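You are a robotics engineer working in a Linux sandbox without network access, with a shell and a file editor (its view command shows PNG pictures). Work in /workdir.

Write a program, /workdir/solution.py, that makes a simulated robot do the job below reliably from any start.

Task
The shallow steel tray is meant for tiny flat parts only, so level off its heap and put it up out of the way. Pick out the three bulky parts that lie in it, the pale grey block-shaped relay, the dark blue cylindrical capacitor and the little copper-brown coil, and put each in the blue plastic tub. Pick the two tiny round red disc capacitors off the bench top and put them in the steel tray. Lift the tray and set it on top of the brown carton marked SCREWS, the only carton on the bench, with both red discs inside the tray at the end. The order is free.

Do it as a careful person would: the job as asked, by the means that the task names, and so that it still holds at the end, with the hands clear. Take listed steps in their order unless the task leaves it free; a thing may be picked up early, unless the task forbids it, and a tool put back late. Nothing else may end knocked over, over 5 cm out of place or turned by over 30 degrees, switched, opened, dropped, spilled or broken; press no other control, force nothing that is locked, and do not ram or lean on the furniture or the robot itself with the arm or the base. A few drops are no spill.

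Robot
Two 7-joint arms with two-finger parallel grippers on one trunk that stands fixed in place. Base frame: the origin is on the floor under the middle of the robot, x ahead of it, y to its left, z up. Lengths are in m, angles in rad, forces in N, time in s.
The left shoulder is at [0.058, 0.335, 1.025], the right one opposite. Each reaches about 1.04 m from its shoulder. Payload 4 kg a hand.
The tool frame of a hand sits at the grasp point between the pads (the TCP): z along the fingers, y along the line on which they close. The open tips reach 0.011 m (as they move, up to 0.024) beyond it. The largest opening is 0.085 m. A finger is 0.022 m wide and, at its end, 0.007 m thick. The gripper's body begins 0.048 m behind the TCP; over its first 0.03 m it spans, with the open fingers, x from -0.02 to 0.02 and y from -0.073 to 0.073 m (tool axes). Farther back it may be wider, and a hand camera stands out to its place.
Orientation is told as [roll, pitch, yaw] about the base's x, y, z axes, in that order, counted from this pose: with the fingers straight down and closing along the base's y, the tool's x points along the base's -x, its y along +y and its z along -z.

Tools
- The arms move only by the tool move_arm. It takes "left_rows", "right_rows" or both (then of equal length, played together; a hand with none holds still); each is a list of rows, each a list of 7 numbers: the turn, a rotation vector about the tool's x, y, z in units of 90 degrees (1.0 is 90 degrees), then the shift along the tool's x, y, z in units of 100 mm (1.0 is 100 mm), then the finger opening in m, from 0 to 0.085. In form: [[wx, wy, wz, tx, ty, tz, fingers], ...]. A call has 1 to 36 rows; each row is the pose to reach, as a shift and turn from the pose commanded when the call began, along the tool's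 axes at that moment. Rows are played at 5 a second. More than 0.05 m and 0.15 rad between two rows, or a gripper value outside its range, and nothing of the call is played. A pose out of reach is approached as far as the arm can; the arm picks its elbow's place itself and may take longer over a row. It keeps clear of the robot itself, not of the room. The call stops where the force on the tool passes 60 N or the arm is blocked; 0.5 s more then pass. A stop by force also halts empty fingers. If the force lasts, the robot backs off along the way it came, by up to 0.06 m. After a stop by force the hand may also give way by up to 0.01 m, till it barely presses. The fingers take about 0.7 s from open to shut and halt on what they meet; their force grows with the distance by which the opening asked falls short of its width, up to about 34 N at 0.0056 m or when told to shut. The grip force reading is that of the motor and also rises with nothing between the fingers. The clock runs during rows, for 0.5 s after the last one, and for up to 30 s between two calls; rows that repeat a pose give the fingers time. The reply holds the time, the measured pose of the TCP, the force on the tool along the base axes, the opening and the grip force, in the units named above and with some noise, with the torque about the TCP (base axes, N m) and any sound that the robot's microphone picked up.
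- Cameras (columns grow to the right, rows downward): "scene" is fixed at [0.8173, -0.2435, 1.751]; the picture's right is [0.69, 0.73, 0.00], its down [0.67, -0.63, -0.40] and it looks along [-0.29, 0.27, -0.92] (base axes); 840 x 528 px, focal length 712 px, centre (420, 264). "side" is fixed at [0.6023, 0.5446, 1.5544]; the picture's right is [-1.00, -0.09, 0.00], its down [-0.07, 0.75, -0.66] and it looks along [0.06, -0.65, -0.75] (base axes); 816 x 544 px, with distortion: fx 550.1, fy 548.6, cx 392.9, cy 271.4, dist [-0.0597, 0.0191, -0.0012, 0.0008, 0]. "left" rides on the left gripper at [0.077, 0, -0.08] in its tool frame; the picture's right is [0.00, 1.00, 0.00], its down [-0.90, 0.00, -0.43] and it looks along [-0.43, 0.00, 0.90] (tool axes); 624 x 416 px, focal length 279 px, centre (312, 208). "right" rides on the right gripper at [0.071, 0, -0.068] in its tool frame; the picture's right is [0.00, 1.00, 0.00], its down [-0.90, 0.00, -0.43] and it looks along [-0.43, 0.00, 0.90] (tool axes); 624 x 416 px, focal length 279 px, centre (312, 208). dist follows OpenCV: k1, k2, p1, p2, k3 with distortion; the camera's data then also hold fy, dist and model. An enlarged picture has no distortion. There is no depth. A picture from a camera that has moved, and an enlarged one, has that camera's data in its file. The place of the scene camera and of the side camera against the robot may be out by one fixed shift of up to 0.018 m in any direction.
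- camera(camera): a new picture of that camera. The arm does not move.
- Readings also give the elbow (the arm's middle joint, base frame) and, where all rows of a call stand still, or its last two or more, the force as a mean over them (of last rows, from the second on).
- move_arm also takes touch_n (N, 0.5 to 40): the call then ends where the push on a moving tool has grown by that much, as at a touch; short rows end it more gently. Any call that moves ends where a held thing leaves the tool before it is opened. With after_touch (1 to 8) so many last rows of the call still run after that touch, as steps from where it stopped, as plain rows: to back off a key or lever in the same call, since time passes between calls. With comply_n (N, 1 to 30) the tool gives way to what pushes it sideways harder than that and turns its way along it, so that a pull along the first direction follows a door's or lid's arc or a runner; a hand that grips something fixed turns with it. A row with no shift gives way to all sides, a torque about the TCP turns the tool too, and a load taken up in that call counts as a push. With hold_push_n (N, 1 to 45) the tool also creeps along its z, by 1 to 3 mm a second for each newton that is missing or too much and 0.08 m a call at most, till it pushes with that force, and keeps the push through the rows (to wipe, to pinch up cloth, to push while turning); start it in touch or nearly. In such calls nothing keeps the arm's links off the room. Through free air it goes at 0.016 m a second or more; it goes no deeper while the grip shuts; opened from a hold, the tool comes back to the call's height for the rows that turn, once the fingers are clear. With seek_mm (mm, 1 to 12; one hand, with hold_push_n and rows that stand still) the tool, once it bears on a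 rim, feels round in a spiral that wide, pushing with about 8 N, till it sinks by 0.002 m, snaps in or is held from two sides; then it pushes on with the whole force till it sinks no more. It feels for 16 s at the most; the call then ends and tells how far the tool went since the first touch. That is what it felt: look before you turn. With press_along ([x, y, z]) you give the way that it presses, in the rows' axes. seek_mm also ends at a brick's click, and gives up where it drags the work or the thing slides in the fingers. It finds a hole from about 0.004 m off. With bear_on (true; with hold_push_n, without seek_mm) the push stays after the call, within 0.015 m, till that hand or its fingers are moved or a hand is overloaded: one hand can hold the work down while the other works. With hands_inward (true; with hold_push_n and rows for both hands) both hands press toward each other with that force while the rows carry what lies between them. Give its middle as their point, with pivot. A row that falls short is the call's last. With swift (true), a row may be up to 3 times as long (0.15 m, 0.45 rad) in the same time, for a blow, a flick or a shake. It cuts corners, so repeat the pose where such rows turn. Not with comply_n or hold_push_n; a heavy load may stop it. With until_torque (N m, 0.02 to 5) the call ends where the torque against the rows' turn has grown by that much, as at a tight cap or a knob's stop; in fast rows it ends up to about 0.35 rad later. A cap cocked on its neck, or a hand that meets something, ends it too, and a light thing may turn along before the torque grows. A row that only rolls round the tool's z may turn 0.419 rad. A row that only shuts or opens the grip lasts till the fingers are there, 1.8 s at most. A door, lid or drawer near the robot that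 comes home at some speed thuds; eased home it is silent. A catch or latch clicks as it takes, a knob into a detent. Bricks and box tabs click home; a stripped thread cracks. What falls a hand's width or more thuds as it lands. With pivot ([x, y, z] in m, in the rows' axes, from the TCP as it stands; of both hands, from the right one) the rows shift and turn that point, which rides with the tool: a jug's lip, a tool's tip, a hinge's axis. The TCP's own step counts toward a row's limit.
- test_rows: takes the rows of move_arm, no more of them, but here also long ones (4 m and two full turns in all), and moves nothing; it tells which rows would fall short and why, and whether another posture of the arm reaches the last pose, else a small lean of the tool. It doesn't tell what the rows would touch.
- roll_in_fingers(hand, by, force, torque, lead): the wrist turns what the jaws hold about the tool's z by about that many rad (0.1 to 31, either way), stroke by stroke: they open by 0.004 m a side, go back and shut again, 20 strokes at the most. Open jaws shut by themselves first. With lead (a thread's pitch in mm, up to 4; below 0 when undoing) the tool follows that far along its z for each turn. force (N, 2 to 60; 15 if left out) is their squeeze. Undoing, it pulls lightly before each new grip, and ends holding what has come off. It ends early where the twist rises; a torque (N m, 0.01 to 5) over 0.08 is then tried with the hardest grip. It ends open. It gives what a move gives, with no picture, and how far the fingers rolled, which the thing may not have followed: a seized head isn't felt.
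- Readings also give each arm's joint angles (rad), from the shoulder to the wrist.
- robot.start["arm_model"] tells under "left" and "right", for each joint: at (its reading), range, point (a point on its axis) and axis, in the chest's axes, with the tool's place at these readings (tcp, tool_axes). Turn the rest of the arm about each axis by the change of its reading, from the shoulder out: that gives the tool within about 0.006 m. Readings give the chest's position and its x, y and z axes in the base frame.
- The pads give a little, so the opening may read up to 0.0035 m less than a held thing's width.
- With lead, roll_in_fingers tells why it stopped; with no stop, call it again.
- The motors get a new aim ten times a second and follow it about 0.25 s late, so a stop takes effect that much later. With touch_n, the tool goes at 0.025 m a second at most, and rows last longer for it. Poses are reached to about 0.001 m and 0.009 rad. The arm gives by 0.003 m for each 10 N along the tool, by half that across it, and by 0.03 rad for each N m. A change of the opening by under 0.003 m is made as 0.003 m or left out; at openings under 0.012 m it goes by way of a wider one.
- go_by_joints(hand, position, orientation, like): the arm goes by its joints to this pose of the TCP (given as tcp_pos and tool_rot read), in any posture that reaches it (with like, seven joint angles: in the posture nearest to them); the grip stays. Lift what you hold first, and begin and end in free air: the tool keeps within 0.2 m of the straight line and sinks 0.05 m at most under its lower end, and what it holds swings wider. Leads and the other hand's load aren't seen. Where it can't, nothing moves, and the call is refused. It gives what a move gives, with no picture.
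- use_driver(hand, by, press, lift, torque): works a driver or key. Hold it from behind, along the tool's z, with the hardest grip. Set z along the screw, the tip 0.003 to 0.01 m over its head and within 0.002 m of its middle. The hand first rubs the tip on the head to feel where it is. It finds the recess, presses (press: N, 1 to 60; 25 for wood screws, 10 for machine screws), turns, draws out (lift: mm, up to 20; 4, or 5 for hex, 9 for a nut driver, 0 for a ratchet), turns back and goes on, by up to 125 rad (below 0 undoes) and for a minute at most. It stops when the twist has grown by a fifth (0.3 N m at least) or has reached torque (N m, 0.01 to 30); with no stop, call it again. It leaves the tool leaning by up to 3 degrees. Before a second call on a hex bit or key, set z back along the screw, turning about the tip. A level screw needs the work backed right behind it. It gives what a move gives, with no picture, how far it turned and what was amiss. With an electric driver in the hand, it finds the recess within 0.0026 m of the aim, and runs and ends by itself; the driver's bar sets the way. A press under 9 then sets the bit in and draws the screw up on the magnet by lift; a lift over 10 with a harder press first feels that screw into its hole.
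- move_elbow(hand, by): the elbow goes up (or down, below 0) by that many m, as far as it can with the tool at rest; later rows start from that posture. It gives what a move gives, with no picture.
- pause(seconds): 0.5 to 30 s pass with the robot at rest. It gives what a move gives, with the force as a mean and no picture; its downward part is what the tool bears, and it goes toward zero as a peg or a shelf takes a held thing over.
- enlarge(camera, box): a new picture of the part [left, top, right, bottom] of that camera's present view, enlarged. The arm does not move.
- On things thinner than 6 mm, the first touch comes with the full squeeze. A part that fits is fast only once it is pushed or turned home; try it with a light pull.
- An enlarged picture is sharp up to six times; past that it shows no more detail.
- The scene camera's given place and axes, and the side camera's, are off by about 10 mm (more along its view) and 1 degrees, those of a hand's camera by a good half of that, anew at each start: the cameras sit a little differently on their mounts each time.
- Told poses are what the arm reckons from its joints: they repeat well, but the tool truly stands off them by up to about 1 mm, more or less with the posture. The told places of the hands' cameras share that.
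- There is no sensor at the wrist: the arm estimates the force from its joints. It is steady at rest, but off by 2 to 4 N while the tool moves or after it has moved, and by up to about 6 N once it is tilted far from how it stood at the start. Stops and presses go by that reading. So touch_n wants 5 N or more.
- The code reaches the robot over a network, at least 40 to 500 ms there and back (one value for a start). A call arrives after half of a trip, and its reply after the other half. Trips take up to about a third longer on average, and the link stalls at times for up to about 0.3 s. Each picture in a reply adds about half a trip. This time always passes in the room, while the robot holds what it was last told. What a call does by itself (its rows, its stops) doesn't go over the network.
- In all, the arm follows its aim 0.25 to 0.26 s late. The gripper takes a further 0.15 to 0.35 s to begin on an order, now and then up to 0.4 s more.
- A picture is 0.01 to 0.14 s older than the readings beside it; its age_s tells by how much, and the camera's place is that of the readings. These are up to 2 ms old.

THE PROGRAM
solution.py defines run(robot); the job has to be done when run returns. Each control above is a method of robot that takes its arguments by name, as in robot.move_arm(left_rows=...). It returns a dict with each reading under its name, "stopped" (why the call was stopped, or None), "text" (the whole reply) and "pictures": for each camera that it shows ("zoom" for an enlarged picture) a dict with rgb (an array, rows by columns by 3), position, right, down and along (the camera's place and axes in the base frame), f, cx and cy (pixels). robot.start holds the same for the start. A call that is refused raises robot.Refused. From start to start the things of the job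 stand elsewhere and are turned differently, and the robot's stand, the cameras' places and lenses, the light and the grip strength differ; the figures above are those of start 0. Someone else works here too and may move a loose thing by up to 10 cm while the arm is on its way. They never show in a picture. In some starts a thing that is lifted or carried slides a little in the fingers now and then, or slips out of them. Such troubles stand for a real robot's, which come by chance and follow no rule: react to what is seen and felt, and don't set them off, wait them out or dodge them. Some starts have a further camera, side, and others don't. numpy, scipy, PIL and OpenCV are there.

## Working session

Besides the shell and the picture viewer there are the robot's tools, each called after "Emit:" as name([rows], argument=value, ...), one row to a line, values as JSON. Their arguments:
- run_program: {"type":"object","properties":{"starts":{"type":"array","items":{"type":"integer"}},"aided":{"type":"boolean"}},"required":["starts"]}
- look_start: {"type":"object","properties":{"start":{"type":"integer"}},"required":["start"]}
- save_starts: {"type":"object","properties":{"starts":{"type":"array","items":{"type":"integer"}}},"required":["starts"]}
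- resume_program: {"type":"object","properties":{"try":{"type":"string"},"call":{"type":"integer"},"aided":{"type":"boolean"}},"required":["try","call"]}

Start 0 reads:
time_s: 0.0
left_tcp_pos: [0.498, 0.2181, 1.0369]
left_tool_rot: [0.0, 0.0, 0.001]
left_force: [0.0, 0.0, 0.0]
left_torque: [0.0, 0.0, 0.0]
left_grip_width: 0.0852
left_grip_force: 0.1
left_joint angles: [-0.291, 0.485, -0.862, 1.428, 0.368, 1.395, 2.564]
left_elbow: [0.2419, 0.3921, 1.3992]
right_tcp_pos: [0.407, -0.2154, 1.1099]
right_tool_rot: [0.002, -0.002, -0.002]
right_force: [0.0, 0.0, 0.0]
right_torque: [0.0, 0.0, 0.0]
right_grip_width: 0.0852
right_grip_force: 0.0
right_joint angles: [-0.654, 0.443, -1.477, 1.494, 0.442, 1.597, 2.34]
right_elbow: [0.1921, -0.445, 1.408]
chest position: [-0.0001, -0.0001, 1.0247]
chest axes: [[1.0, 0.0, 0.0], [0.0, 1.0, 0.0], [0.0, 0.0, 1.0]]
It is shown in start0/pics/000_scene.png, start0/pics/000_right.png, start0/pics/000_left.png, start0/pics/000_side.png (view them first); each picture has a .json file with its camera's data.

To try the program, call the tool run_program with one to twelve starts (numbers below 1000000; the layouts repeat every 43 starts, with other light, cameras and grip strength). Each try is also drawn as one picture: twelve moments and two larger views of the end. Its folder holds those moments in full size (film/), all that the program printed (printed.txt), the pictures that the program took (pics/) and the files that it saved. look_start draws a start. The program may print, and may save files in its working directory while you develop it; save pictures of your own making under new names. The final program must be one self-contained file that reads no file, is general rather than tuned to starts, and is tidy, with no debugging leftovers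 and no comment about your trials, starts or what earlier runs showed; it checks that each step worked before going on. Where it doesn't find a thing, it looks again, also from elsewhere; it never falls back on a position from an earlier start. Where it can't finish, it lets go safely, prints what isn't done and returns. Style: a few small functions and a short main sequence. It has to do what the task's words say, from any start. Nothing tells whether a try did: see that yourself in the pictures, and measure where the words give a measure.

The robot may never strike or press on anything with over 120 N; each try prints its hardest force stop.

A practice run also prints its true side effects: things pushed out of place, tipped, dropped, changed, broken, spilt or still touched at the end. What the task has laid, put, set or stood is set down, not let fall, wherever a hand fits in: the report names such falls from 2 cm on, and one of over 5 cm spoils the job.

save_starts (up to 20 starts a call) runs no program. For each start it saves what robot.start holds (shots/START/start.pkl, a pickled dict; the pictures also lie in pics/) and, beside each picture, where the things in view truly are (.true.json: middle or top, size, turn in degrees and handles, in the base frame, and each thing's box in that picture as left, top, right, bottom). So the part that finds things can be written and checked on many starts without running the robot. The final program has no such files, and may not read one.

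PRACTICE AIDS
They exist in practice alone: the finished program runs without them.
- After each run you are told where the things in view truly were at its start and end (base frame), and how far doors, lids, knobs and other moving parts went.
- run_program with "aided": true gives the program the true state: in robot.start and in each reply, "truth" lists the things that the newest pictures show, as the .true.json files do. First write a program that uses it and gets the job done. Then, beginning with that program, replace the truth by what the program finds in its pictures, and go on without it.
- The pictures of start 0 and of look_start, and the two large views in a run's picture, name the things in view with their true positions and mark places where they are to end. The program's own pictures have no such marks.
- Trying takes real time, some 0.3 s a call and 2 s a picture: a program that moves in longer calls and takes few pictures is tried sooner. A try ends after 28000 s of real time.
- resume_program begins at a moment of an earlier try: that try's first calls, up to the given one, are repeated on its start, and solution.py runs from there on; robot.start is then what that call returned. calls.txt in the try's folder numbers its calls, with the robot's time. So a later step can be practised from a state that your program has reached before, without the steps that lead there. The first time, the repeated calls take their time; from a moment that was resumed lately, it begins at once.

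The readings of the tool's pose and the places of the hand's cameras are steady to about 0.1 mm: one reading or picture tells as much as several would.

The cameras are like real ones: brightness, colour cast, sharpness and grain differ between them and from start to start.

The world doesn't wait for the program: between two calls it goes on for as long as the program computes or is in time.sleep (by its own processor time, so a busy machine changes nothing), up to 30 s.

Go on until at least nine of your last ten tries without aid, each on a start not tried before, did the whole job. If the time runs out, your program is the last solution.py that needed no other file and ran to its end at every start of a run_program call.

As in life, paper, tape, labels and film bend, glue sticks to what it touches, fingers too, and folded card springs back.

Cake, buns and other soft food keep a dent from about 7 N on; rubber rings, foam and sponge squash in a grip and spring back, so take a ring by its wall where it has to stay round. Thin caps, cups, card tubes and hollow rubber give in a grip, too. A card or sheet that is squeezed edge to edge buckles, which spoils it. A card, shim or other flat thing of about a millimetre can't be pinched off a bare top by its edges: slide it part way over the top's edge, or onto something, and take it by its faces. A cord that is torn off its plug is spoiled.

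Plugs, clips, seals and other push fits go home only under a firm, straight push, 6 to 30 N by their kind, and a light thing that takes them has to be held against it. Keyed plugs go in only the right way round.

```bash
cd /workdir; ls -laR . | head -50; cat start0/pics/*.json; nproc; free -g; python3 -c "import cv2, scipy, numpy, sys; print(cv2.__version__, scipy.__version__, numpy.__version__, sys.version)"
```

```text
.:
total 16
drwxr-xr-x  4 agent agent 4096 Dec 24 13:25 .
drwxr-xr-x 22 root  root  4096 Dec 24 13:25 ..
drwxr-xr-x  2 agent agent 4096 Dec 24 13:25 pics
drwxr-xr-x  3 agent agent 4096 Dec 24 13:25 start0

./pics:
total 8
drwxr-xr-x 2 agent agent 4096 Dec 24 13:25 .
drwxr-xr-x 4 agent agent 4096 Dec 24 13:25 ..

./start0:
total 12
drwxr-xr-x 3 agent agent 4096 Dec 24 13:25 .
drwxr-xr-x 4 agent agent 4096 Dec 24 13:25 ..
drwxr-xr-x 2 agent agent 4096 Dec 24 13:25 pics

./start0/pics:
total 2136
drwxr-xr-x 2 agent agent   4096 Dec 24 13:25 .
drwxr-xr-x 3 agent agent   4096 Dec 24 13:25 ..
-rw-r--r-- 1 agent agent    196 Jan  1  1970 000_left.json
-rw-r--r-- 1 agent agent 395783 Jan  1  1970 000_left.png
-rw-r--r-- 1 agent agent    193 Jan  1  1970 000_right.json
-rw-r--r-- 1 agent agent 338370 Jan  1  1970 000_right.png
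-rw-r--r-- 1 agent agent    197 Jan  1  1970 000_scene.json
-rw-r--r-- 1 agent agent 749797 Jan  1  1970 000_scene.png
-rw-r--r-- 1 agent agent    275 Jan  1  1970 000_side.json
-rw-r--r-- 1 agent agent 670645 Jan  1  1970 000_side.png
{"position": [0.4205, 0.2178, 1.1173], "right": [-0.0006, 1.0, -0.001], "down": [0.9026, 0.0009, 0.4305], "along": [0.4305, -0.0006, -0.9026], "f": 279.0, "cx": 312.0, "cy": 208.0, "age_s": 0.015}{"position": [0.3353, -0.2152, 1.1781], "right": [0.0021, 1.0, -0.0], "down": [0.902, -0.0019, 0.4317], "along": [0.4317, -0.0009, -0.902], "f": 279.0, "cx": 312.0, "cy": 208.0, "age_s": 0.032}{"position": [0.8173, -0.2435, 1.751], "right": [0.6852, 0.7284, 0.0], "down": [0.6678, -0.6282, -0.3993], "along": [-0.2908, 0.2736, -0.9168], "f": 711.6, "cx": 420.0, "cy": 264.0, "age_s": 0.063}{"position": [0.6023, 0.5446, 1.5544], "right": [-0.9956, -0.0941, 0.0], "down": [-0.071, 0.7507, -0.6569], "along": [0.0618, -0.654, -0.754], "f": 550.1, "cx": 392.9, "cy": 271.4, "fy": 548.6, "dist": [-0.0597, 0.0191, -0.0012, 0.0008, 0], "model": "radial", "age_s": 0.098}2
               total        used        free      shared  buff/cache   available
Mem:               3           0           3           0           0           3
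Swap:              0           0           0
4.12.0 1.16.1 2.3.5 3.13.15 (main, Aug  5 2026, 12:25:43) [GCC 15.3.0]
```

View /workdir/start0/pics/000_scene.png

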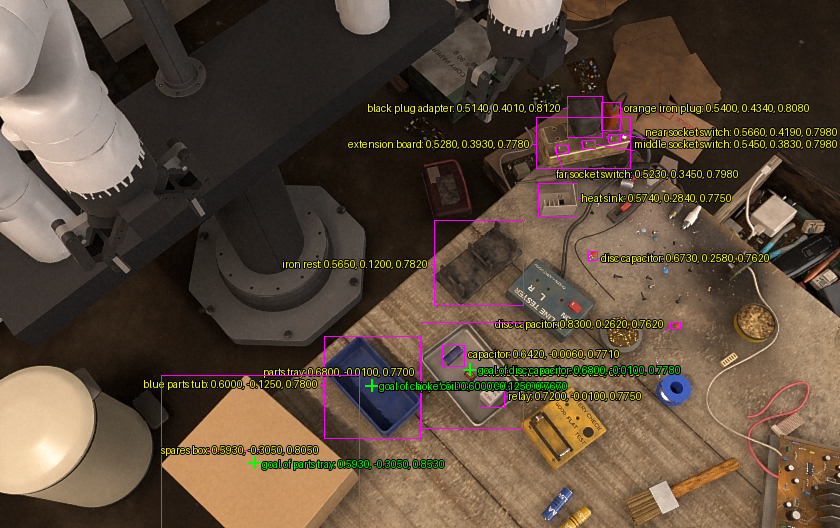

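View /workdir/start0/pics/000_right.png

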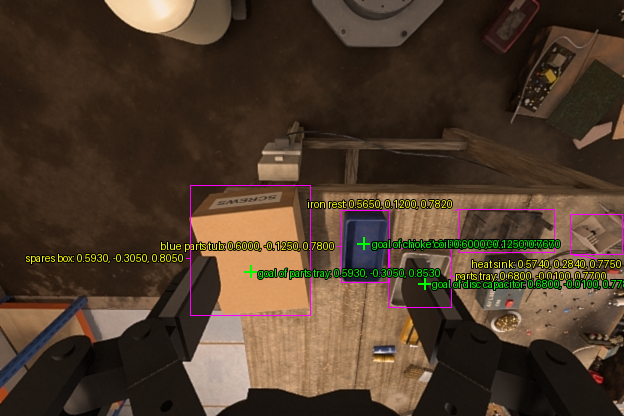

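View /workdir/start0/pics/000_left.png

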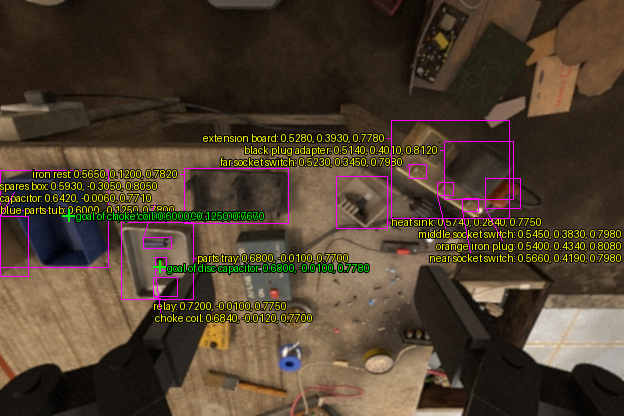

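View /workdir/start0/pics/000_side.png

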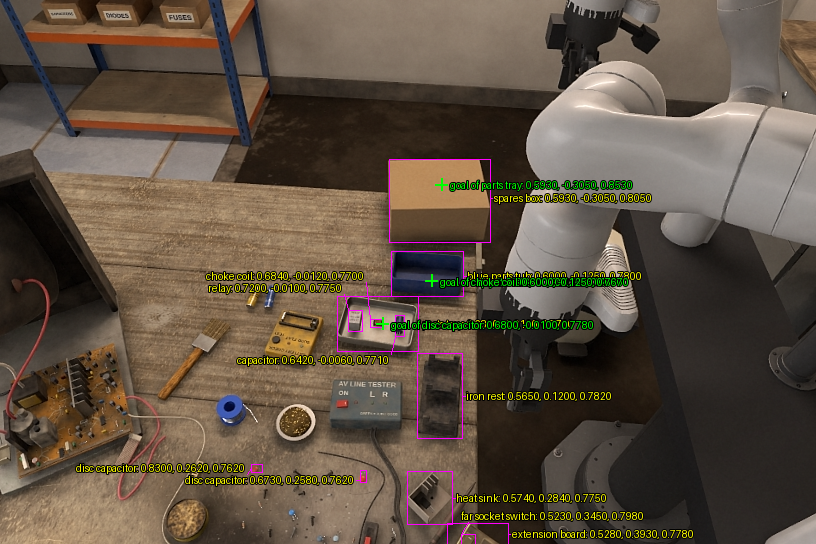

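Emit:
save_starts(starts=[0,1,2,3,4,5,6,7,8,9,10,11,12,13,14,15,16,17,18,19])

```text
shots/0: start.pkl, pics/000_scene.true.json, pics/000_right.true.json, pics/000_left.true.json, pics/000_side.true.json
shots/1: start.pkl, pics/000_scene.true.json, pics/000_right.true.json, pics/000_left.true.json, pics/000_side.true.json
shots/2: start.pkl, pics/000_scene.true.json, pics/000_right.true.json, pics/000_left.true.json, pics/000_side.true.json
shots/3: start.pkl, pics/000_scene.true.json, pics/000_right.true.json, pics/000_left.true.json, pics/000_side.true.json
shots/4: start.pkl, pics/000_scene.true.json, pics/000_right.true.json, pics/000_left.true.json, pics/000_side.true.json
shots/5: start.pkl, pics/000_scene.true.json, pics/000_right.true.json, pics/000_left.true.json, pics/000_side.true.json
shots/6: start.pkl, pics/000_scene.true.json, pics/000_right.true.json, pics/000_left.true.json, pics/000_side.true.json
shots/7: start.pkl, pics/000_scene.true.json, pics/000_right.true.json, pics/000_left.true.json, pics/000_side.true.json
shots/8: start.pkl, pics/000_scene.true.json, pics/000_right.true.json, pics/000_left.true.json, pics/000_side.true.json
shots/9: start.pkl, pics/000_scene.true.json, pics/000_right.true.json, pics/000_left.true.json, pics/000_side.true.json
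shots/10: start.pkl, pics/000_scene.true.json, pics/000_right.true.json, pics/000_left.true.json, pics/000_side.true.json
shots/11: start.pkl, pics/000_scene.true.json, pics/000_right.true.json, pics/000_left.true.json, pics/000_side.true.json
shots/12: start.pkl, pics/000_scene.true.json, pics/000_right.true.json, pics/000_left.true.json, pics/000_side.true.json
shots/13: start.pkl, pics/000_scene.true.json, pics/000_right.true.json, pics/000_left.true.json, pics/000_side.true.json
shots/14: start.pkl, pics/000_scene.true.json, pics/000_right.true.json, pics/000_left.true.json, pics/000_side.true.json
shots/15: start.pkl, pics/000_scene.true.json, pics/000_right.true.json, pics/000_left.true.json, pics/000_side.true.json
shots/16: start.pkl, pics/000_scene.true.json, pics/000_right.true.json, pics/000_left.true.json, pics/000_side.true.json
shots/17: start.pkl, pics/000_scene.true.json, pics/000_right.true.json, pics/000_left.true.json, pics/000_side.true.json
shots/18: start.pkl, pics/000_scene.true.json, pics/000_right.true.json, pics/000_left.true.json, pics/000_side.true.json
shots/19: start.pkl, pics/000_scene.true.json, pics/000_right.true.json, pics/000_left.true.json, pics/000_side.true.json
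```

```bash
cd /workdir; ls shots/0/pics; python3 -c "
import pickle, json
s=pickle.load(open('shots/0/start.pkl','rb'))
for k,v in s.items():
    if k=='pictures':
        for c,p in v.items(): print(c,{a:(b if a!='rgb' else b.shape) for a,b in p.items()})
    else: print(k,repr(v))
"; cat shots/0/pics/000_scene.true.json
```

```text
000_left.json
000_left.png
000_left.true.json
000_right.json
000_right.png
000_right.true.json
000_scene.json
000_scene.png
000_scene.true.json
000_side.json
000_side.png
000_side.true.json
stopped None
text 'time_s: 0.0\nleft_tcp_pos: [0.498, 0.2181, 1.0369]\nleft_tool_rot: [0.0, 0.0, 0.001]\nleft_force: [0.0, 0.0, 0.0]\nleft_torque: [0.0, 0.0, 0.0]\nleft_grip_width: 0.0852\nleft_grip_force: 0.1\nleft_joint angles: [-0.291, 0.485, -0.862, 1.428, 0.368, 1.395, 2.564]\nleft_elbow: [0.2419, 0.3921, 1.3992]\nright_tcp_pos: [0.407, -0.2154, 1.1099]\nright_tool_rot: [0.002, -0.002, -0.002]\nright_force: [0.0, 0.0, 0.0]\nright_torque: [0.0, 0.0, 0.0]\nright_grip_width: 0.0852\nright_grip_force: 0.0\nright_joint angles: [-0.654, 0.443, -1.477, 1.494, 0.442, 1.597, 2.34]\nright_elbow: [0.1921, -0.445, 1.408]\nchest position: [-0.0001, -0.0001, 1.0247]\nchest axes: [[1.0, 0.0, 0.0], [0.0, 1.0, 0.0], [0.0, 0.0, 1.0]]'
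time_s 0.0
left_tcp_pos [0.498, 0.2181, 1.0369]
left_tool_rot [0.0, 0.0, 0.001]
left_force [0.0, 0.0, 0.0]
left_torque [0.0, 0.0, 0.0]
left_grip_width 0.0852
left_grip_force 0.1
left_joint angles [-0.291, 0.485, -0.862, 1.428, 0.368, 1.395, 2.564]
left_elbow [0.2419, 0.3921, 1.3992]
right_tcp_pos [0.407, -0.2154, 1.1099]
right_tool_rot [0.002, -0.002, -0.002]
right_force [0.0, 0.0, 0.0]
right_torque [0.0, 0.0, 0.0]
right_grip_width 0.0852
right_grip_force 0.0
right_joint angles [-0.654, 0.443, -1.477, 1.494, 0.442, 1.597, 2.34]
right_elbow [0.1921, -0.445, 1.408]
chest position [-0.0001, -0.0001, 1.0247]
chest axes [[1.0, 0.0, 0.0], [0.0, 1.0, 0.0], [0.0, 0.0, 1.0]]
scene {'position': array([ 0.8173, -0.2435,  1.751 ]), 'right': array([0.6852, 0.7284, 0.    ]), 'down': array([ 0.6678, -0.6282, -0.3993]), 'along': array([-0.2908,  0.2736, -0.9168]), 'f': 711.6, 'cx': 420.0, 'cy': 264.0, 'age_s': 0.063, 'rgb': (528, 840, 3)}
right {'position': array([ 0.3353, -0.2152,  1.1781]), 'right': array([ 0.0021,  1.    , -0.    ]), 'down': array([ 0.902 , -0.0019,  0.4317]), 'along': array([ 4.317e-01, -9.000e-04, -9.020e-01]), 'f': 279.0, 'cx': 312.0, 'cy': 208.0, 'age_s': 0.032, 'rgb': (416, 624, 3)}
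left {'position': array([0.4205, 0.2178, 1.1173]), 'right': array([-6.e-04,  1.e+00, -1.e-03]), 'down': array([9.026e-01, 9.000e-04, 4.305e-01]), 'along': array([ 4.305e-01, -6.000e-04, -9.026e-01]), 'f': 279.0, 'cx': 312.0, 'cy': 208.0, 'age_s': 0.015, 'rgb': (416, 624, 3)}
side {'position': array([0.6023, 0.5446, 1.5544]), 'right': array([-0.9956, -0.0941,  0.    ]), 'down': array([-0.071 ,  0.7507, -0.6569]), 'along': array([ 0.0618, -0.654 , -0.754 ]), 'f': 550.1, 'cx': 392.9, 'cy': 271.4, 'fy': 548.6, 'dist': array([-0.0597,  0.0191, -0.0012,  0.0008,  0.    ]), 'model': 'radial', 'age_s': 0.098, 'rgb': (544, 816, 3)}
arm_model {'left': {'at': [-0.29112, 0.48485, -0.86167, 1.42838, 0.36774, 1.39504, 2.56319], 'range': [[-3.05433, 3.05433], [-2.19911, 2.19911], [-3.05433, 3.05433], [0.03491, 2.53073], [-3.05433, 3.05433], [-2.04204, 2.04204], [-3.05433, 3.05433]], 'point': [[0.06, 0.33, -0.1284], [0.0585, 0.3351, 0.0], [0.1506, 0.3694, 0.1861], [0.2416, 0.3923, 0.3745], [0.4107, 0.2752, 0.3403], [0.498, 0.2182, 0.3218], [0.4979, 0.2181, 0.1544]], 'axis': [[0.0, 0.0, -1.0], [-0.287, 0.9579, 0.0], [0.4465, 0.1338, 0.8847], [0.4563, 0.8165, -0.3538], [0.8253, -0.537, -0.1748], [0.5454, 0.8382, 0.0002], [0.0001, 0.0001, -1.0]], 'slides': [False, False, False, False, False, False, False], 'tcp': [0.498, 0.2181, 0.0123], 'tool_axes': [[-1.0, -0.0015, -0.0001], [-0.0015, 1.0, 0.0001], [0.0001, 0.0001, -1.0]]}, 'right': {'at': [-0.6545, 0.44331, -1.47742, 1.4947, 0.44174, 1.59767, 2.34101], 'range': [[-3.05433, 3.05433], [-2.19911, 2.19911], [-3.05433, 3.05433], [0.03491, 2.53073], [-3.05433, 3.05433], [-2.04204, 2.04204], [-3.05433, 3.05433]], 'point': [[0.06, -0.33, -0.1284], [0.0567, -0.3343, 0.0], [0.1244, -0.3943, 0.19], [0.1918, -0.4452, 0.3828], [0.3329, -0.2919, 0.3915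], [0.4066, -0.2159, 0.3946], [0.4067, -0.2156, 0.2271]], 'axis': [[0.0, 0.0, 1.0], [0.6087, 0.7934, 0.0], [-0.3403, 0.2611, -0.9033], [-0.6568, 0.6215, 0.4271], [-0.6969, -0.7166, -0.0288], [-0.7169, 0.6972, -0.0003], [-0.0015, -0.0011, 1.0]], 'slides': [False, False, False, False, False, False, False], 'tcp': [0.4069, -0.2154, 0.0851], 'tool_axes': [[-1.0, 0.0013, -0.0015], [0.0013, 1.0, 0.0011], [0.0015, 0.0011, -1.0]]}}
{"time_s": 0.0, "things": [{"name": "relay", "centre": [0.72, -0.01, 0.775], "size": [0.02, 0.028, 0.022], "yaw": -180.0, "tilt": 0, "foot_top_z": [0.764, 0.786], "box": [479, 381, 504, 407]}, {"name": "blue parts tub", "centre": [0.6, -0.125, 0.78], "size": [0.13, 0.07, 0.04], "yaw": -180.0, "tilt": 0, "foot_top_z": [0.76, 0.8], "box": [324, 336, 420, 438]}, {"name": "capacitor", "centre": [0.642, -0.006, 0.771], "size": [0.038, 0.014, 0.015], "yaw": -90.0, "tilt": 18, "foot_top_z": [0.762, 0.78], "box": [442, 345, 464, 366]}, {"name": "choke coil", "centre": [0.684, -0.012, 0.77], "size": [0.024, 0.011, 0.012], "yaw": -180.0, "tilt": 18, "foot_top_z": [0.762, 0.777], "box": [463, 369, 479, 383]}, {"name": "disc capacitor", "centre": [0.83, 0.262, 0.762], "size": [0.017, 0.009, 0.005], "yaw": -148.0, "tilt": 2, "foot_top_z": [0.759, 0.765], "box": [670, 322, 680, 328]}, {"name": "parts tray", "centre": [0.68, -0.01, 0.77], "size": [0.13, 0.09, 0.02], "yaw": 175.0, "tilt": 0, "foot_top_z": [0.76, 0.78], "box": [421, 322, 523, 428]}, {"name": "disc capacitor", "centre": [0.673, 0.258, 0.762], "size": [0.017, 0.009, 0.005], "yaw": -87.0, "tilt": 2, "foot_top_z": [0.759, 0.765], "box": [588, 251, 597, 260]}, {"name": "spares box", "centre": [0.593, -0.305, 0.805], "size": [0.15, 0.19, 0.09], "yaw": -83.0, "tilt": 0, "foot_top_z": [0.76, 0.85], "box": [161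, 375, 359, 528]}, {"name": "far socket switch", "centre": [0.523, 0.345, 0.798], "moves": "turns", "axis": [0.86, -0.5, 0.0], "pivot": [0.523, 0.345, 0.797], "now": -10.0, "shut_open": [-10.0, 10.0], "box": [556, 145, 568, 153]}, {"name": "black plug adapter", "centre": [0.514, 0.401, 0.812], "size": [0.042, 0.05, 0.063], "yaw": -120.0, "tilt": 0, "foot_top_z": [0.78, 0.843], "box": [567, 96, 602, 137]}, {"name": "heat sink", "centre": [0.574, 0.284, 0.775], "size": [0.052, 0.04, 0.03], "yaw": -130.0, "tilt": 0, "foot_top_z": [0.76, 0.79], "box": [538, 183, 577, 216]}, {"name": "iron rest", "centre": [0.565, 0.12, 0.782], "size": [0.13, 0.062, 0.044], "yaw": -92.0, "tilt": 0, "foot_top_z": [0.76, 0.804], "box": [434, 220, 523, 305]}, {"name": "middle socket switch", "centre": [0.545, 0.383, 0.798], "moves": "turns", "axis": [0.86, -0.5, 0.0], "pivot": [0.545, 0.383, 0.797], "now": -10.0, "shut_open": [-10.0, 10.0], "box": [582, 140, 595, 148]}, {"name": "orange iron plug", "centre": [0.54, 0.434, 0.808], "size": [0.017, 0.03, 0.056], "yaw": -120.0, "tilt": 0, "foot_top_z": [0.78, 0.836], "box": [601, 102, 620, 130]}, {"name": "extension board", "centre": [0.528, 0.393, 0.778], "size": [0.135, 0.06, 0.036], "yaw": -120.0, "tilt": 0, "foot_top_z": [0.76, 0.796], "box": [536, 117, 630, 168]}, {"name": "near socket switch", "centre": [0.566, 0.419, 0.798], "moves": "turns", "axis": [0.86, -0.5, 0.0], "pivot": [0.566, 0.419, 0.797], "now": -10.0, "shut_open": [-10.0, 10.0], "box": [608, 134, 620, 142]}]}
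```

Emit:
save_starts(starts=[20,21,22,23,24,25,26,27,28,29,30,31,32,33,34,35,36,37,38,39])

```text
shots/20: start.pkl, pics/000_scene.true.json, pics/000_right.true.json, pics/000_left.true.json, pics/000_side.true.json
shots/21: start.pkl, pics/000_scene.true.json, pics/000_right.true.json, pics/000_left.true.json, pics/000_side.true.json
shots/22: start.pkl, pics/000_scene.true.json, pics/000_right.true.json, pics/000_left.true.json, pics/000_side.true.json
shots/23: start.pkl, pics/000_scene.true.json, pics/000_right.true.json, pics/000_left.true.json, pics/000_side.true.json
shots/24: start.pkl, pics/000_scene.true.json, pics/000_right.true.json, pics/000_left.true.json, pics/000_side.true.json
shots/25: start.pkl, pics/000_scene.true.json, pics/000_right.true.json, pics/000_left.true.json, pics/000_side.true.json
shots/26: start.pkl, pics/000_scene.true.json, pics/000_right.true.json, pics/000_left.true.json, pics/000_side.true.json
shots/27: start.pkl, pics/000_scene.true.json, pics/000_right.true.json, pics/000_left.true.json, pics/000_side.true.json
shots/28: start.pkl, pics/000_scene.true.json, pics/000_right.true.json, pics/000_left.true.json, pics/000_side.true.json
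shots/29: start.pkl, pics/000_scene.true.json, pics/000_right.true.json, pics/000_left.true.json, pics/000_side.true.json
shots/30: start.pkl, pics/000_scene.true.json, pics/000_right.true.json, pics/000_left.true.json, pics/000_side.true.json
shots/31: start.pkl, pics/000_scene.true.json, pics/000_right.true.json, pics/000_left.true.json, pics/000_side.true.json
shots/32: start.pkl, pics/000_scene.true.json, pics/000_right.true.json, pics/000_left.true.json, pics/000_side.true.json
shots/33: start.pkl, pics/000_scene.true.json, pics/000_right.true.json, pics/000_left.true.json, pics/000_side.true.json
shots/34: start.pkl, pics/000_scene.true.json, pics/000_right.true.json, pics/000_left.true.json, pics/000_side.true.json
shots/35: start.pkl, pics/000_scene.true.json, pics/000_right.true.json, pics/000_left.true.json, pics/000_side.true.json
shots/36: start.pkl, pics/000_scene.true.json, pics/000_right.true.json, pics/000_left.true.json, pics/000_side.true.json
shots/37: start.pkl, pics/000_scene.true.json, pics/000_right.true.json, pics/000_left.true.json, pics/000_side.true.json
shots/38: start.pkl, pics/000_scene.true.json, pics/000_right.true.json, pics/000_left.true.json, pics/000_side.true.json
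shots/39: start.pkl, pics/000_scene.true.json, pics/000_right.true.json, pics/000_left.true.json, pics/000_side.true.json
```

```bash
cd /workdir; cat > tab.py <<'E'
import pickle, json, glob, os,sys
import numpy as np
def truth(s):
    out={}
    for f in sorted(glob.glob(f'shots/{s}/pics/*.true.json')):
        for t in json.load(open(f))['things']:
            out[(t['name'],tuple(t['centre']))]=t
    return list(out.values())
if __name__=='__main__':
  for s in sorted(int(x) for x in os.listdir('shots')):
    st=pickle.load(open(f'shots/{s}/start.pkl','rb'))
    print(s, list(st['pictures']), st['left_tcp_pos'], st['right_tcp_pos'], st['chest position'], st['pictures']['scene']['position'], st['pictures']['scene']['rgb'].shape, st['pictures']['scene']['f'], st['pictures']['left']['rgb'].shape, st['pictures']['left']['f'])
    for t in sorted(truth(s),key=lambda t:t['name']):
        if t['name'] in ('relay','blue parts tub','capacitor','choke coil','disc capacitor','parts tray','spares box'):
            print('    ',t['name'],t['centre'],t['size'],t['yaw'],t['tilt'],t['foot_top_z'])
E
python3 tab.py | head -190
```

```text
0 ['scene', 'right', 'left', 'side'] [0.498, 0.2181, 1.0369] [0.407, -0.2154, 1.1099] [-0.0001, -0.0001, 1.0247] [ 0.8173 -0.2435  1.751 ] (528, 840, 3) 711.6 (416, 624, 3) 279.0
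     blue parts tub [0.6, -0.125, 0.78] [0.13, 0.07, 0.04] -180.0 0 [0.76, 0.8]
     capacitor [0.642, -0.006, 0.771] [0.038, 0.014, 0.015] -90.0 18 [0.762, 0.78]
     choke coil [0.684, -0.012, 0.77] [0.024, 0.011, 0.012] -180.0 18 [0.762, 0.777]
     disc capacitor [0.83, 0.262, 0.762] [0.017, 0.009, 0.005] -148.0 2 [0.759, 0.765]
     disc capacitor [0.673, 0.258, 0.762] [0.017, 0.009, 0.005] -87.0 2 [0.759, 0.765]
     parts tray [0.68, -0.01, 0.77] [0.13, 0.09, 0.02] 175.0 0 [0.76, 0.78]
     relay [0.72, -0.01, 0.775] [0.02, 0.028, 0.022] -180.0 0 [0.764, 0.786]
     spares box [0.593, -0.305, 0.805] [0.15, 0.19, 0.09] -83.0 0 [0.76, 0.85]
1 ['scene', 'right', 'left', 'side'] [0.503, 0.2064, 1.0293] [0.4131, -0.202, 1.1121] [0.0, -0.0, 1.0247] [ 0.8261 -0.0408  1.7579] (528, 840, 3) 702.6 (416, 624, 3) 279.0
     blue parts tub [0.65, -0.125, 0.78] [0.13, 0.07, 0.04] -180.0 0 [0.76, 0.8]
     capacitor [0.692, -0.006, 0.771] [0.038, 0.014, 0.015] -90.0 18 [0.762, 0.78]
     choke coil [0.734, -0.012, 0.77] [0.024, 0.011, 0.012] -180.0 18 [0.762, 0.777]
     disc capacitor [0.863, 0.267, 0.762] [0.017, 0.009, 0.005] -160.0 2 [0.759, 0.765]
     disc capacitor [0.881, 0.125, 0.762] [0.017, 0.009, 0.005] 95.0 2 [0.759, 0.765]
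     parts tray [0.73, -0.01, 0.77] [0.13, 0.09, 0.02] 175.0 0 [0.76, 0.78]
     relay [0.77, -0.01, 0.775] [0.02, 0.028, 0.022] -180.0 0 [0.764, 0.786]
     spares box [0.781, -0.266, 0.805] [0.15, 0.19, 0.09] 99.0 0 [0.76, 0.85]
2 ['scene', 'right', 'left', 'side'] [0.4166, 0.195, 1.1157] [0.4396, -0.1356, 1.0898] [-0.0, -0.0001, 1.0248] [0.7579 0.0161 1.7793] (528, 840, 3) 725.3 (416, 624, 3) 279.0
     blue parts tub [0.6, -0.075, 0.78] [0.13, 0.07, 0.04] 180.0 0 [0.76, 0.8]
     capacitor [0.642, 0.044, 0.771] [0.038, 0.014, 0.015] -90.0 18 [0.762, 0.78]
     choke coil [0.684, 0.038, 0.77] [0.024, 0.011, 0.012] 180.0 18 [0.762, 0.777]
     disc capacitor [0.806, 0.315, 0.762] [0.017, 0.009, 0.005] 18.0 2 [0.759, 0.765]
     disc capacitor [0.704, 0.132, 0.762] [0.017, 0.009, 0.005] 133.0 2 [0.759, 0.765]
     parts tray [0.68, 0.04, 0.77] [0.13, 0.09, 0.02] 175.0 0 [0.76, 0.78]
     relay [0.72, 0.04, 0.775] [0.02, 0.028, 0.022] 180.0 0 [0.764, 0.786]
     spares box [0.597, -0.233, 0.805] [0.15, 0.19, 0.09] -117.0 0 [0.76, 0.85]
3 ['scene', 'right', 'left', 'side'] [0.4796, 0.2553, 1.0138] [0.4305, -0.1616, 1.0669] [-0.0, -0.0002, 1.0249] [ 0.8473 -0.0111  1.7373] (528, 840, 3) 674.9 (416, 624, 3) 279.0
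     blue parts tub [0.708, -0.122, 0.78] [0.13, 0.07, 0.04] -176.0 0 [0.76, 0.8]
     capacitor [0.642, -0.006, 0.771] [0.038, 0.014, 0.015] -90.0 18 [0.762, 0.78]
     choke coil [0.684, -0.012, 0.77] [0.024, 0.011, 0.012] 180.0 18 [0.762, 0.777]
     disc capacitor [0.67, 0.409, 0.763] [0.017, 0.009, 0.005] -139.0 15 [0.758, 0.767]
     disc capacitor [0.714, 0.32, 0.762] [0.017, 0.009, 0.005] -70.0 2 [0.759, 0.765]
     parts tray [0.68, -0.01, 0.77] [0.13, 0.09, 0.02] 175.0 0 [0.76, 0.78]
     relay [0.72, -0.01, 0.775] [0.02, 0.028, 0.022] 180.0 0 [0.764, 0.786]
     spares box [0.701, -0.262, 0.805] [0.15, 0.19, 0.09] -87.0 0 [0.76, 0.85]
4 ['scene', 'right', 'left', 'side'] [0.5026, 0.2066, 1.0154] [0.4794, -0.2565, 1.0146] [-0.0, -0.0001, 1.0248] [0.7806 0.0349 1.8021] (528, 840, 3) 694.0 (416, 624, 3) 279.0
     blue parts tub [0.595, -0.291, 0.78] [0.13, 0.07, 0.04] 4.0 0 [0.76, 0.8]
     capacitor [0.642, -0.056, 0.771] [0.038, 0.014, 0.015] -90.0 18 [0.762, 0.78]
     choke coil [0.684, -0.062, 0.77] [0.024, 0.011, 0.012] -180.0 18 [0.762, 0.777]
     disc capacitor [0.827, 0.256, 0.762] [0.017, 0.009, 0.005] -12.0 2 [0.759, 0.765]
     disc capacitor [0.672, 0.357, 0.762] [0.017, 0.009, 0.005] -100.0 2 [0.759, 0.765]
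     parts tray [0.68, -0.06, 0.77] [0.13, 0.09, 0.02] 175.0 0 [0.76, 0.78]
     relay [0.72, -0.06, 0.775] [0.02, 0.028, 0.022] -180.0 0 [0.764, 0.786]
     spares box [0.819, -0.279, 0.805] [0.15, 0.19, 0.09] -126.0 0 [0.76, 0.85]
5 ['scene', 'right', 'left', 'side'] [0.4054, 0.2169, 1.0965] [0.4277, -0.1682, 1.0826] [-0.0, 0.0001, 1.0248] [1.141  0.5635 1.3851] (528, 840, 3) 549.7 (416, 624, 3) 279.0
     blue parts tub [0.575, -0.207, 0.78] [0.13, 0.07, 0.04] 18.0 0 [0.76, 0.8]
     capacitor [0.642, -0.006, 0.771] [0.038, 0.014, 0.015] -90.0 18 [0.762, 0.78]
     choke coil [0.684, -0.012, 0.77] [0.024, 0.011, 0.012] -180.0 18 [0.762, 0.777]
     disc capacitor [0.801, 0.384, 0.762] [0.017, 0.009, 0.005] -93.0 2 [0.759, 0.765]
     parts tray [0.68, -0.01, 0.77] [0.13, 0.09, 0.02] 175.0 0 [0.76, 0.78]
     relay [0.72, -0.01, 0.775] [0.02, 0.028, 0.022] -180.0 0 [0.764, 0.786]
     spares box [0.821, -0.225, 0.805] [0.15, 0.19, 0.09] 129.0 0 [0.76, 0.85]
6 ['scene', 'right', 'left', 'side'] [0.4641, 0.2813, 1.0294] [0.444, -0.1195, 1.0842] [0.0001, 0.0001, 1.0249] [0.7683 0.0985 1.7634] (528, 840, 3) 725.3 (416, 624, 3) 279.0
     blue parts tub [0.66, -0.068, 0.78] [0.13, 0.07, 0.04] 2.0 0 [0.76, 0.8]
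     capacitor [0.642, 0.044, 0.771] [0.038, 0.014, 0.015] -90.0 18 [0.762, 0.78]
     choke coil [0.684, 0.038, 0.77] [0.024, 0.011, 0.012] 180.0 18 [0.762, 0.777]
     disc capacitor [0.724, 0.123, 0.762] [0.017, 0.009, 0.005] 112.0 2 [0.759, 0.765]
     disc capacitor [0.69, 0.415, 0.762] [0.017, 0.009, 0.005] -127.0 2 [0.759, 0.765]
     parts tray [0.68, 0.04, 0.77] [0.13, 0.09, 0.02] 175.0 0 [0.76, 0.78]
     relay [0.72, 0.04, 0.775] [0.02, 0.028, 0.022] 180.0 0 [0.764, 0.786]
     spares box [0.724, -0.241, 0.805] [0.15, 0.19, 0.09] -76.0 0 [0.76, 0.85]
7 ['scene', 'right', 'left', 'side'] [0.4376, 0.1417, 1.0838] [0.4374, -0.1406, 1.0592] [0.0001, -0.0, 1.0248] [1.2918 0.1721 1.3974] (528, 840, 3) 701.9 (416, 624, 3) 279.0
     blue parts tub [0.789, -0.252, 0.78] [0.13, 0.07, 0.04] -8.0 0 [0.76, 0.8]
     capacitor [0.642, -0.006, 0.771] [0.038, 0.014, 0.015] -90.0 18 [0.762, 0.78]
     choke coil [0.684, -0.012, 0.77] [0.024, 0.011, 0.012] 180.0 18 [0.762, 0.777]
     disc capacitor [0.807, 0.239, 0.762] [0.017, 0.009, 0.005] -168.0 2 [0.759, 0.765]
     disc capacitor [0.807, 0.335, 0.762] [0.017, 0.009, 0.005] -99.0 2 [0.759, 0.765]
     parts tray [0.68, -0.01, 0.77] [0.13, 0.09, 0.02] 175.0 0 [0.76, 0.78]
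     relay [0.72, -0.01, 0.775] [0.02, 0.028, 0.022] 180.0 0 [0.764, 0.786]
     spares box [0.59, -0.234, 0.805] [0.15, 0.19, 0.09] 84.0 0 [0.76, 0.85]
8 ['scene', 'right', 'left', 'side'] [0.4493, 0.0995, 1.1181] [0.4593, -0.2909, 1.0922] [-0.0, 0.0, 1.0246] [ 0.9275 -0.0715  1.7589] (528, 840, 3) 722.1 (416, 624, 3) 279.0
     blue parts tub [0.761, -0.257, 0.78] [0.13, 0.07, 0.04] 62.0 0 [0.76, 0.8]
     capacitor [0.642, -0.056, 0.771] [0.038, 0.014, 0.015] -90.0 18 [0.762, 0.78]
     choke coil [0.684, -0.062, 0.77] [0.024, 0.011, 0.012] 180.0 18 [0.762, 0.777]
     disc capacitor [0.672, 0.041, 0.762] [0.017, 0.009, 0.005] -149.0 2 [0.759, 0.765]
     disc capacitor [0.781, 0.333, 0.762] [0.017, 0.009, 0.005] 100.0 2 [0.759, 0.765]
     parts tray [0.68, -0.06, 0.77] [0.13, 0.09, 0.02] 175.0 0 [0.76, 0.78]
     relay [0.72, -0.06, 0.775] [0.02, 0.028, 0.022] 180.0 0 [0.764, 0.786]
     spares box [0.58, -0.338, 0.805] [0.15, 0.19, 0.09] -9.0 0 [0.76, 0.85]
9 ['scene', 'right', 'left', 'side'] [0.4423, 0.1255, 1.1026] [0.4775, -0.2599, 1.0495] [-0.0001, -0.0, 1.0249] [ 8.4070e-01 -1.5000e-03  1.7535e+00] (528, 840, 3) 657.8 (416, 624, 3) 279.0
     blue parts tub [0.6, -0.175, 0.78] [0.13, 0.07, 0.04] 180.0 0 [0.76, 0.8]
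     capacitor [0.642, -0.056, 0.771] [0.038, 0.014, 0.015] -90.0 18 [0.762, 0.78]
     choke coil [0.684, -0.062, 0.77] [0.024, 0.011, 0.012] 180.0 18 [0.762, 0.777]
     disc capacitor [0.719, 0.037, 0.762] [0.017, 0.009, 0.005] -152.0 2 [0.759, 0.765]
     disc capacitor [0.795, 0.33, 0.762] [0.017, 0.009, 0.005] 173.0 2 [0.759, 0.765]
     parts tray [0.68, -0.06, 0.77] [0.13, 0.09, 0.02] 175.0 0 [0.76, 0.78]
     relay [0.72, -0.06, 0.775] [0.02, 0.028, 0.022] 180.0 0 [0.764, 0.786]
     spares box [0.808, -0.298, 0.805] [0.15, 0.19, 0.09] 95.0 0 [0.76, 0.85]
10 ['scene', 'right', 'left', 'side'] [0.4833, 0.2493, 1.0503] [0.5208, -0.1568, 1.0237] [0.0001, -0.0, 1.0247] [ 0.6529 -0.0413  1.7923] (528, 840, 3) 683.7 (416, 624, 3) 279.0
     blue parts tub [0.781, -0.15, 0.78] [0.13, 0.07, 0.04] 123.0 0 [0.76, 0.8]
     capacitor [0.642, -0.006, 0.771] [0.038, 0.014, 0.015] -90.0 18 [0.762, 0.78]
     choke coil [0.684, -0.012, 0.77] [0.024, 0.011, 0.012] 180.0 18 [0.762, 0.777]
     disc capacitor [0.837, 0.324, 0.762] [0.017, 0.009, 0.005] -102.0 2 [0.759, 0.765]
     disc capacitor [0.74, 0.293, 0.762] [0.017, 0.009, 0.005] -147.0 2 [0.759, 0.765]
     parts tray [0.68, -0.01, 0.77] [0.13, 0.09, 0.02] 175.0 0 [0.76, 0.78]
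     relay [0.72, -0.01, 0.775] [0.02, 0.028, 0.022] 180.0 0 [0.764, 0.786]
     spares box [0.594, -0.201, 0.805] [0.15, 0.19, 0.09] -16.0 0 [0.76, 0.85]
11 ['scene', 'right', 'left', 'side'] [0.4998, 0.2136, 1.0142] [0.4267, -0.1707, 1.0886] [-0.0001, -0.0002, 1.0249] [ 0.721  -0.0653  1.712 ] (528, 840, 3) 681.6 (416, 624, 3) 279.0
     blue parts tub [0.65, -0.125, 0.78] [0.13, 0.07, 0.04] 180.0 0 [0.76, 0.8]
     capacitor [0.692, -0.006, 0.771] [0.038, 0.014, 0.015] -90.0 18 [0.762, 0.78]
     choke coil [0.734, -0.012, 0.77] [0.024, 0.011, 0.012] 180.0 18 [0.762, 0.777]
     disc capacitor [0.879, 0.127, 0.762] [0.017, 0.009, 0.005] -153.0 2 [0.759, 0.765]
     disc capacitor [0.789, 0.215, 0.762] [0.017, 0.009, 0.005] -94.0 2 [0.759, 0.765]
     parts tray [0.73, -0.01, 0.77] [0.13, 0.09, 0.02] 175.0 0 [0.76, 0.78]
     relay [0.77, -0.01, 0.775] [0.02, 0.028, 0.022] 180.0 0 [0.764, 0.786]
     spares box [0.74, -0.271, 0.805] [0.15, 0.19, 0.09] 88.0 0 [0.76, 0.85]
12 ['scene', 'right', 'left', 'side'] [0.5065, 0.1971, 1.0349] [0.515, -0.1727, 1.0134] [0.0001, 0.0001, 1.0248] [ 0.9885 -0.5751  1.3704] (528, 840, 3) 695.1 (416, 624, 3) 279.0
     blue parts tub [0.797, -0.188, 0.78] [0.13, 0.07, 0.04] 133.0 0 [0.76, 0.8]
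     capacitor [0.642, -0.006, 0.771] [0.038, 0.014, 0.015] -90.0 18 [0.762, 0.78]
     choke coil [0.684, -0.012, 0.77] [0.024, 0.011, 0.012] 180.0 18 [0.762, 0.777]
     disc capacitor [0.671, 0.087, 0.762] [0.017, 0.009, 0.005] -21.0 2 [0.759, 0.765]
     disc capacitor [0.802, 0.368, 0.762] [0.017, 0.009, 0.005] -145.0 2 [0.759, 0.765]
     parts tray [0.68, -0.01, 0.77] [0.13, 0.09, 0.02] 175.0 0 [0.76, 0.78]
     relay [0.72, -0.01, 0.775] [0.02, 0.028, 0.022] 180.0 0 [0.764, 0.786]
     spares box [0.601, -0.189, 0.805] [0.15, 0.19, 0.09] -173.0 0 [0.76, 0.85]
13 ['scene', 'right', 'left', 'side'] [0.4316, 0.1578, 1.1123] [0.4305, -0.1622, 1.1027] [0.0001, -0.0, 1.0247] [0.5295 0.4662 1.6255] (528, 840, 3) 599.4 (416, 624, 3) 279.0
     blue parts tub [0.622, -0.142, 0.78] [0.13, 0.07, 0.04] 176.0 0 [0.76, 0.8]
     capacitor [0.642, -0.006, 0.771] [0.038, 0.014, 0.015] -90.0 18 [0.762, 0.78]
     choke coil [0.684, -0.012, 0.77] [0.024, 0.011, 0.012] 180.0 18 [0.762, 0.777]
     disc capacitor [0.678, 0.252, 0.762] [0.017, 0.009, 0.005] -79.0 2 [0.759, 0.765]
     disc capacitor [0.795, 0.3, 0.762] [0.017, 0.009, 0.005] 65.0 2 [0.759, 0.765]
     parts tray [0.68, -0.01, 0.77] [0.13, 0.09, 0.02] 175.0 0 [0.76, 0.78]
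     relay [0.72, -0.01, 0.775] [0.02, 0.028, 0.022] 180.0 0 [0.764, 0.786]
     spares box [0.641, -0.289, 0.805] [0.15, 0.19, 0.09] -82.0 0 [0.76, 0.85]
14 ['scene', 'right', 'left', 'side'] [0.4238, 0.1774, 1.0806] [0.4138, -0.1993, 1.0951] [0.0001, 0.0002, 1.0249] [ 0.7555 -0.2584  1.7064] (528, 840, 3) 688.1 (416, 624, 3) 279.0
     blue parts tub [0.6, -0.125, 0.78] [0.13, 0.07, 0.04] -180.0 0 [0.76, 0.8]
     capacitor [0.642, -0.006, 0.771] [0.038, 0.014, 0.015] -90.0 18 [0.762, 0.78]
     choke coil [0.684, -0.012, 0.77] [0.024, 0.011, 0.012] -180.0 18 [0.762, 0.777]
     disc capacitor [0.797, 0.245, 0.762] [0.017, 0.009, 0.005] -109.0 2 [0.759, 0.765]
     disc capacitor [0.699, 0.292, 0.762] [0.017, 0.009, 0.005] -129.0 2 [0.759, 0.765]
     parts tray [0.68, -0.01, 0.77] [0.13, 0.09, 0.02] 175.0 0 [0.76, 0.78]
     relay [0.72, -0.01, 0.775] [0.02, 0.028, 0.022] -180.0 0 [0.764, 0.786]
     spares box [0.589, -0.274, 0.805] [0.15, 0.19, 0.09] 80.0 0 [0.76, 0.85]
15 ['scene', 'right', 'left', 'side'] [0.4288, 0.1646, 1.079] [0.404, -0.2197, 1.1058] [0.0, -0.0, 1.0249] [0.7493 0.036  1.7115] (528, 840, 3) 592.7 (416, 624, 3) 279.0
     blue parts tub [0.84, -0.175, 0.78] [0.13, 0.07, 0.04] -150.0 0 [0.76, 0.8]
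     capacitor [0.692, -0.006, 0.771] [0.038, 0.014, 0.015] -90.0 18 [0.762, 0.78]
     choke coil [0.734, -0.012, 0.77] [0.024, 0.011, 0.012] 180.0 18 [0.762, 0.777]
     disc capacitor [0.738, 0.278, 0.762] [0.017, 0.009, 0.005] -53.0 2 [0.759, 0.765]
     disc capacitor [0.793, 0.08, 0.762] [0.017, 0.009, 0.005] 63.0 2 [0.759, 0.765]
     parts tray [0.73, -0.01, 0.77] [0.13, 0.09, 0.02] 175.0 0 [0.76, 0.78]
     relay [0.77, -0.01, 0.775] [0.02, 0.028, 0.022] 180.0 0 [0.764, 0.786]
     spares box [0.64, -0.201, 0.805] [0.15, 0.19, 0.09] 12.0 0 [0.76, 0.85]
16 ['scene', 'right', 'left', 'side'] [0.4842, 0.2464, 1.0379] [0.5002, -0.2128, 1.0411] [0.0001, 0.0, 1.0248] [1.1148 0.2096 1.6438] (528, 840, 3) 681.7 (416, 624, 3) 279.0
     blue parts tub [0.6, -0.125, 0.78] [0.13, 0.07, 0.04] 180.0 0 [0.76, 0.8]
     capacitor [0.642, -0.006, 0.771] [0.038, 0.014, 0.015] -90.0 18 [0.762, 0.78]
     choke coil [0.684, -0.012, 0.77] [0.024, 0.011, 0.012] 180.0 18 [0.762, 0.777]
     disc capacitor [0.816, 0.335, 0.762] [0.017, 0.009, 0.005] -90.0 2 [0.759, 0.765]
     disc capacitor [0.798, 0.404, 0.762] [0.017, 0.009, 0.005] 100.0 2 [0.759, 0.765]
     parts tray [0.68, -0.01, 0.77] [0.13, 0.09, 0.02] 175.0 0 [0.76, 0.78]
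     relay [0.72, -0.01, 0.775] [0.02, 0.028, 0.022] 180.0 0 [0.764, 0.786]
     spares box [0.6, -0.286, 0.805] [0.15, 0.19, 0.09] 174.0 0 [0.76, 0.85]
17 ['scene', 'right', 'left', 'side'] [0.4774, 0.2599, 1.0348] [0.4402, -0.135, 1.114] [-0.0001, -0.0002, 1.025] [1.0683 0.4938 1.482 ] (528, 840, 3) 532.7 (416, 624, 3) 279.0
     blue parts tub [0.6, -0.075, 0.78] [0.13, 0.07, 0.04] 180.0 0 [0.76, 0.8]
     capacitor [0.642, 0.044, 0.771] [0.038, 0.014, 0.015] -90.0 18 [0.762, 0.78]
     choke coil [0.684, 0.038, 0.77] [0.024, 0.011, 0.012] 180.0 18 [0.762, 0.777]
     disc capacitor [0.682, 0.266, 0.762] [0.017, 0.009, 0.005] -15.0 2 [0.759, 0.765]
     disc capacitor [0.736, 0.407, 0.762] [0.017, 0.009, 0.005] -77.0 2 [0.759, 0.765]
     parts tray [0.68, 0.04, 0.77] [0.13, 0.09, 0.02] 175.0 0 [0.76, 0.78]
     relay [0.72, 0.04, 0.775] [0.02, 0.028, 0.022] 180.0 0 [0.764, 0.786]
     spares box [0.717, -0.209, 0.805] [0.15, 0.19, 0.09] 84.0 0 [0.76, 0.85]
18 ['scene', 'right', 'left', 'side'] [0.4665, 0.2799, 1.0428] [0.4218, -0.1825, 1.1029] [0.0002, 0.0, 1.0247] [1.2155 0.217  1.5626] (528, 840, 3) 657.2 (416, 624, 3) 279.0
     blue parts tub [0.562, -0.171, 0.78] [0.13, 0.07, 0.04] 116.0 0 [0.76, 0.8]
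     capacitor [0.642, -0.006, 0.771] [0.038, 0.014, 0.015] -90.0 18 [0.762, 0.78]
     choke coil [0.684, -0.012, 0.77] [0.024, 0.011, 0.012] -180.0 18 [0.762, 0.777]
     disc capacitor [0.783, 0.373, 0.762] [0.017, 0.009, 0.005] -31.0 2 [0.759, 0.765]
     disc capacitor [0.774, 0.442, 0.762] [0.017, 0.009, 0.005] 38.0 2 [0.759, 0.765]
     parts tray [0.68, -0.01, 0.77] [0.13, 0.09, 0.02] 175.0 0 [0.76, 0.78]
     relay [0.72, -0.01, 0.775] [0.02, 0.028, 0.022] -180.0 0 [0.764, 0.786]
     spares box [0.795, -0.217, 0.805] [0.15, 0.19, 0.09] -105.0 0 [0.76, 0.85]
19 ['scene', 'right', 'left', 'side'] [0.5114, 0.1849, 1.0174] [0.4346, -0.149, 1.0757] [-0.0, 0.0, 1.0249] [0.845  0.1287 1.6714] (528, 840, 3) 710.8 (416, 624, 3) 279.0
     blue parts tub [0.788, -0.19, 0.78] [0.13, 0.07, 0.04] -121.0 0 [0.76, 0.8]
     capacitor [0.642, -0.006, 0.771] [0.038, 0.014, 0.015] -90.0 18 [0.762, 0.78]
     choke coil [0.684, -0.012, 0.77] [0.024, 0.011, 0.012] -180.0 18 [0.762, 0.777]
     disc capacitor [0.766, 0.129, 0.762] [0.017, 0.009, 0.005] 104.0 2 [0.759, 0.765]
     disc capacitor [0.705, 0.304, 0.762] [0.017, 0.009, 0.005] -136.0 2 [0.759, 0.765]
     parts tray [0.68, -0.01, 0.77] [0.13, 0.09, 0.02] 175.0 0 [0.76, 0.78]
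     relay [0.72, -0.01, 0.775] [0.02, 0.028, 0.022] -180.0 0 [0.764, 0.786]
     spares box [0.627, -0.195, 0.805] [0.15, 0.19, 0.09] 2.0 0 [0.76, 0.85]
20 ['scene', 'right', 'left', 'side'] [0.417, 0.1943, 1.1092] [0.5201, -0.1564, 1.0149] [-0.0002, -0.0001, 1.0247] [0.9141 0.0165 1.7853] (528, 840, 3) 725.3 (416, 624, 3) 279.0
     blue parts tub [0.65, -0.075, 0.78] [0.13, 0.07, 0.04] 180.0 0 [0.76, 0.8]
     capacitor [0.692, 0.044, 0.771] [0.038, 0.014, 0.015] -90.0 18 [0.762, 0.78]
     choke coil [0.734, 0.038, 0.77] [0.024, 0.011, 0.012] 180.0 18 [0.762, 0.777]
     disc capacitor [0.78, 0.278, 0.764] [0.017, 0.009, 0.005] 91.0 21 [0.758, 0.769]
     disc capacitor [0.88, 0.379, 0.762] [0.017, 0.009, 0.005] -11.0 2 [0.759, 0.765]
     parts tray [0.73, 0.04, 0.77] [0.13, 0.09, 0.02] 175.0 0 [0.76, 0.78]
     relay [0.77, 0.04, 0.775] [0.02, 0.028, 0.022] 180.0 0 [0.764, 0.786]
     spares box [0.623, -0.238, 0.805] [0.15, 0.19, 0.09] -173.0 0 [0.76, 0.85]
21 ['scene', 'right', 'left', 'side'] [0.427, 0.1718, 1.0837] [0.4342, -0.1518, 1.0869] [0.0001, -0.0, 1.0247] [ 1.3395 -0.0182  1.4333] (528, 840, 3) 703.8 (416, 624, 3) 279.0
     blue parts tub [0.568, -0.09, 0.78] [0.13, 0.07, 0.04] 18.0 0 [0.76, 0.8]Traceback (most recent call last):
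  File "/workdir/tab.py", line 15, in <module>
    print('    ',t['name'],t['centre'],t['size'],t['yaw'],t['tilt'],t['foot_top_z'])
    ~~~~~^^^^^^^^^^^^^^^^^^^^^^^^^^^^^^^^^^^^^^^^^^^^^^^^^^^^^^^^^^^^^^^^^^^^^^^^^^^
BrokenPipeError: [Errno 32] Broken pipe
```

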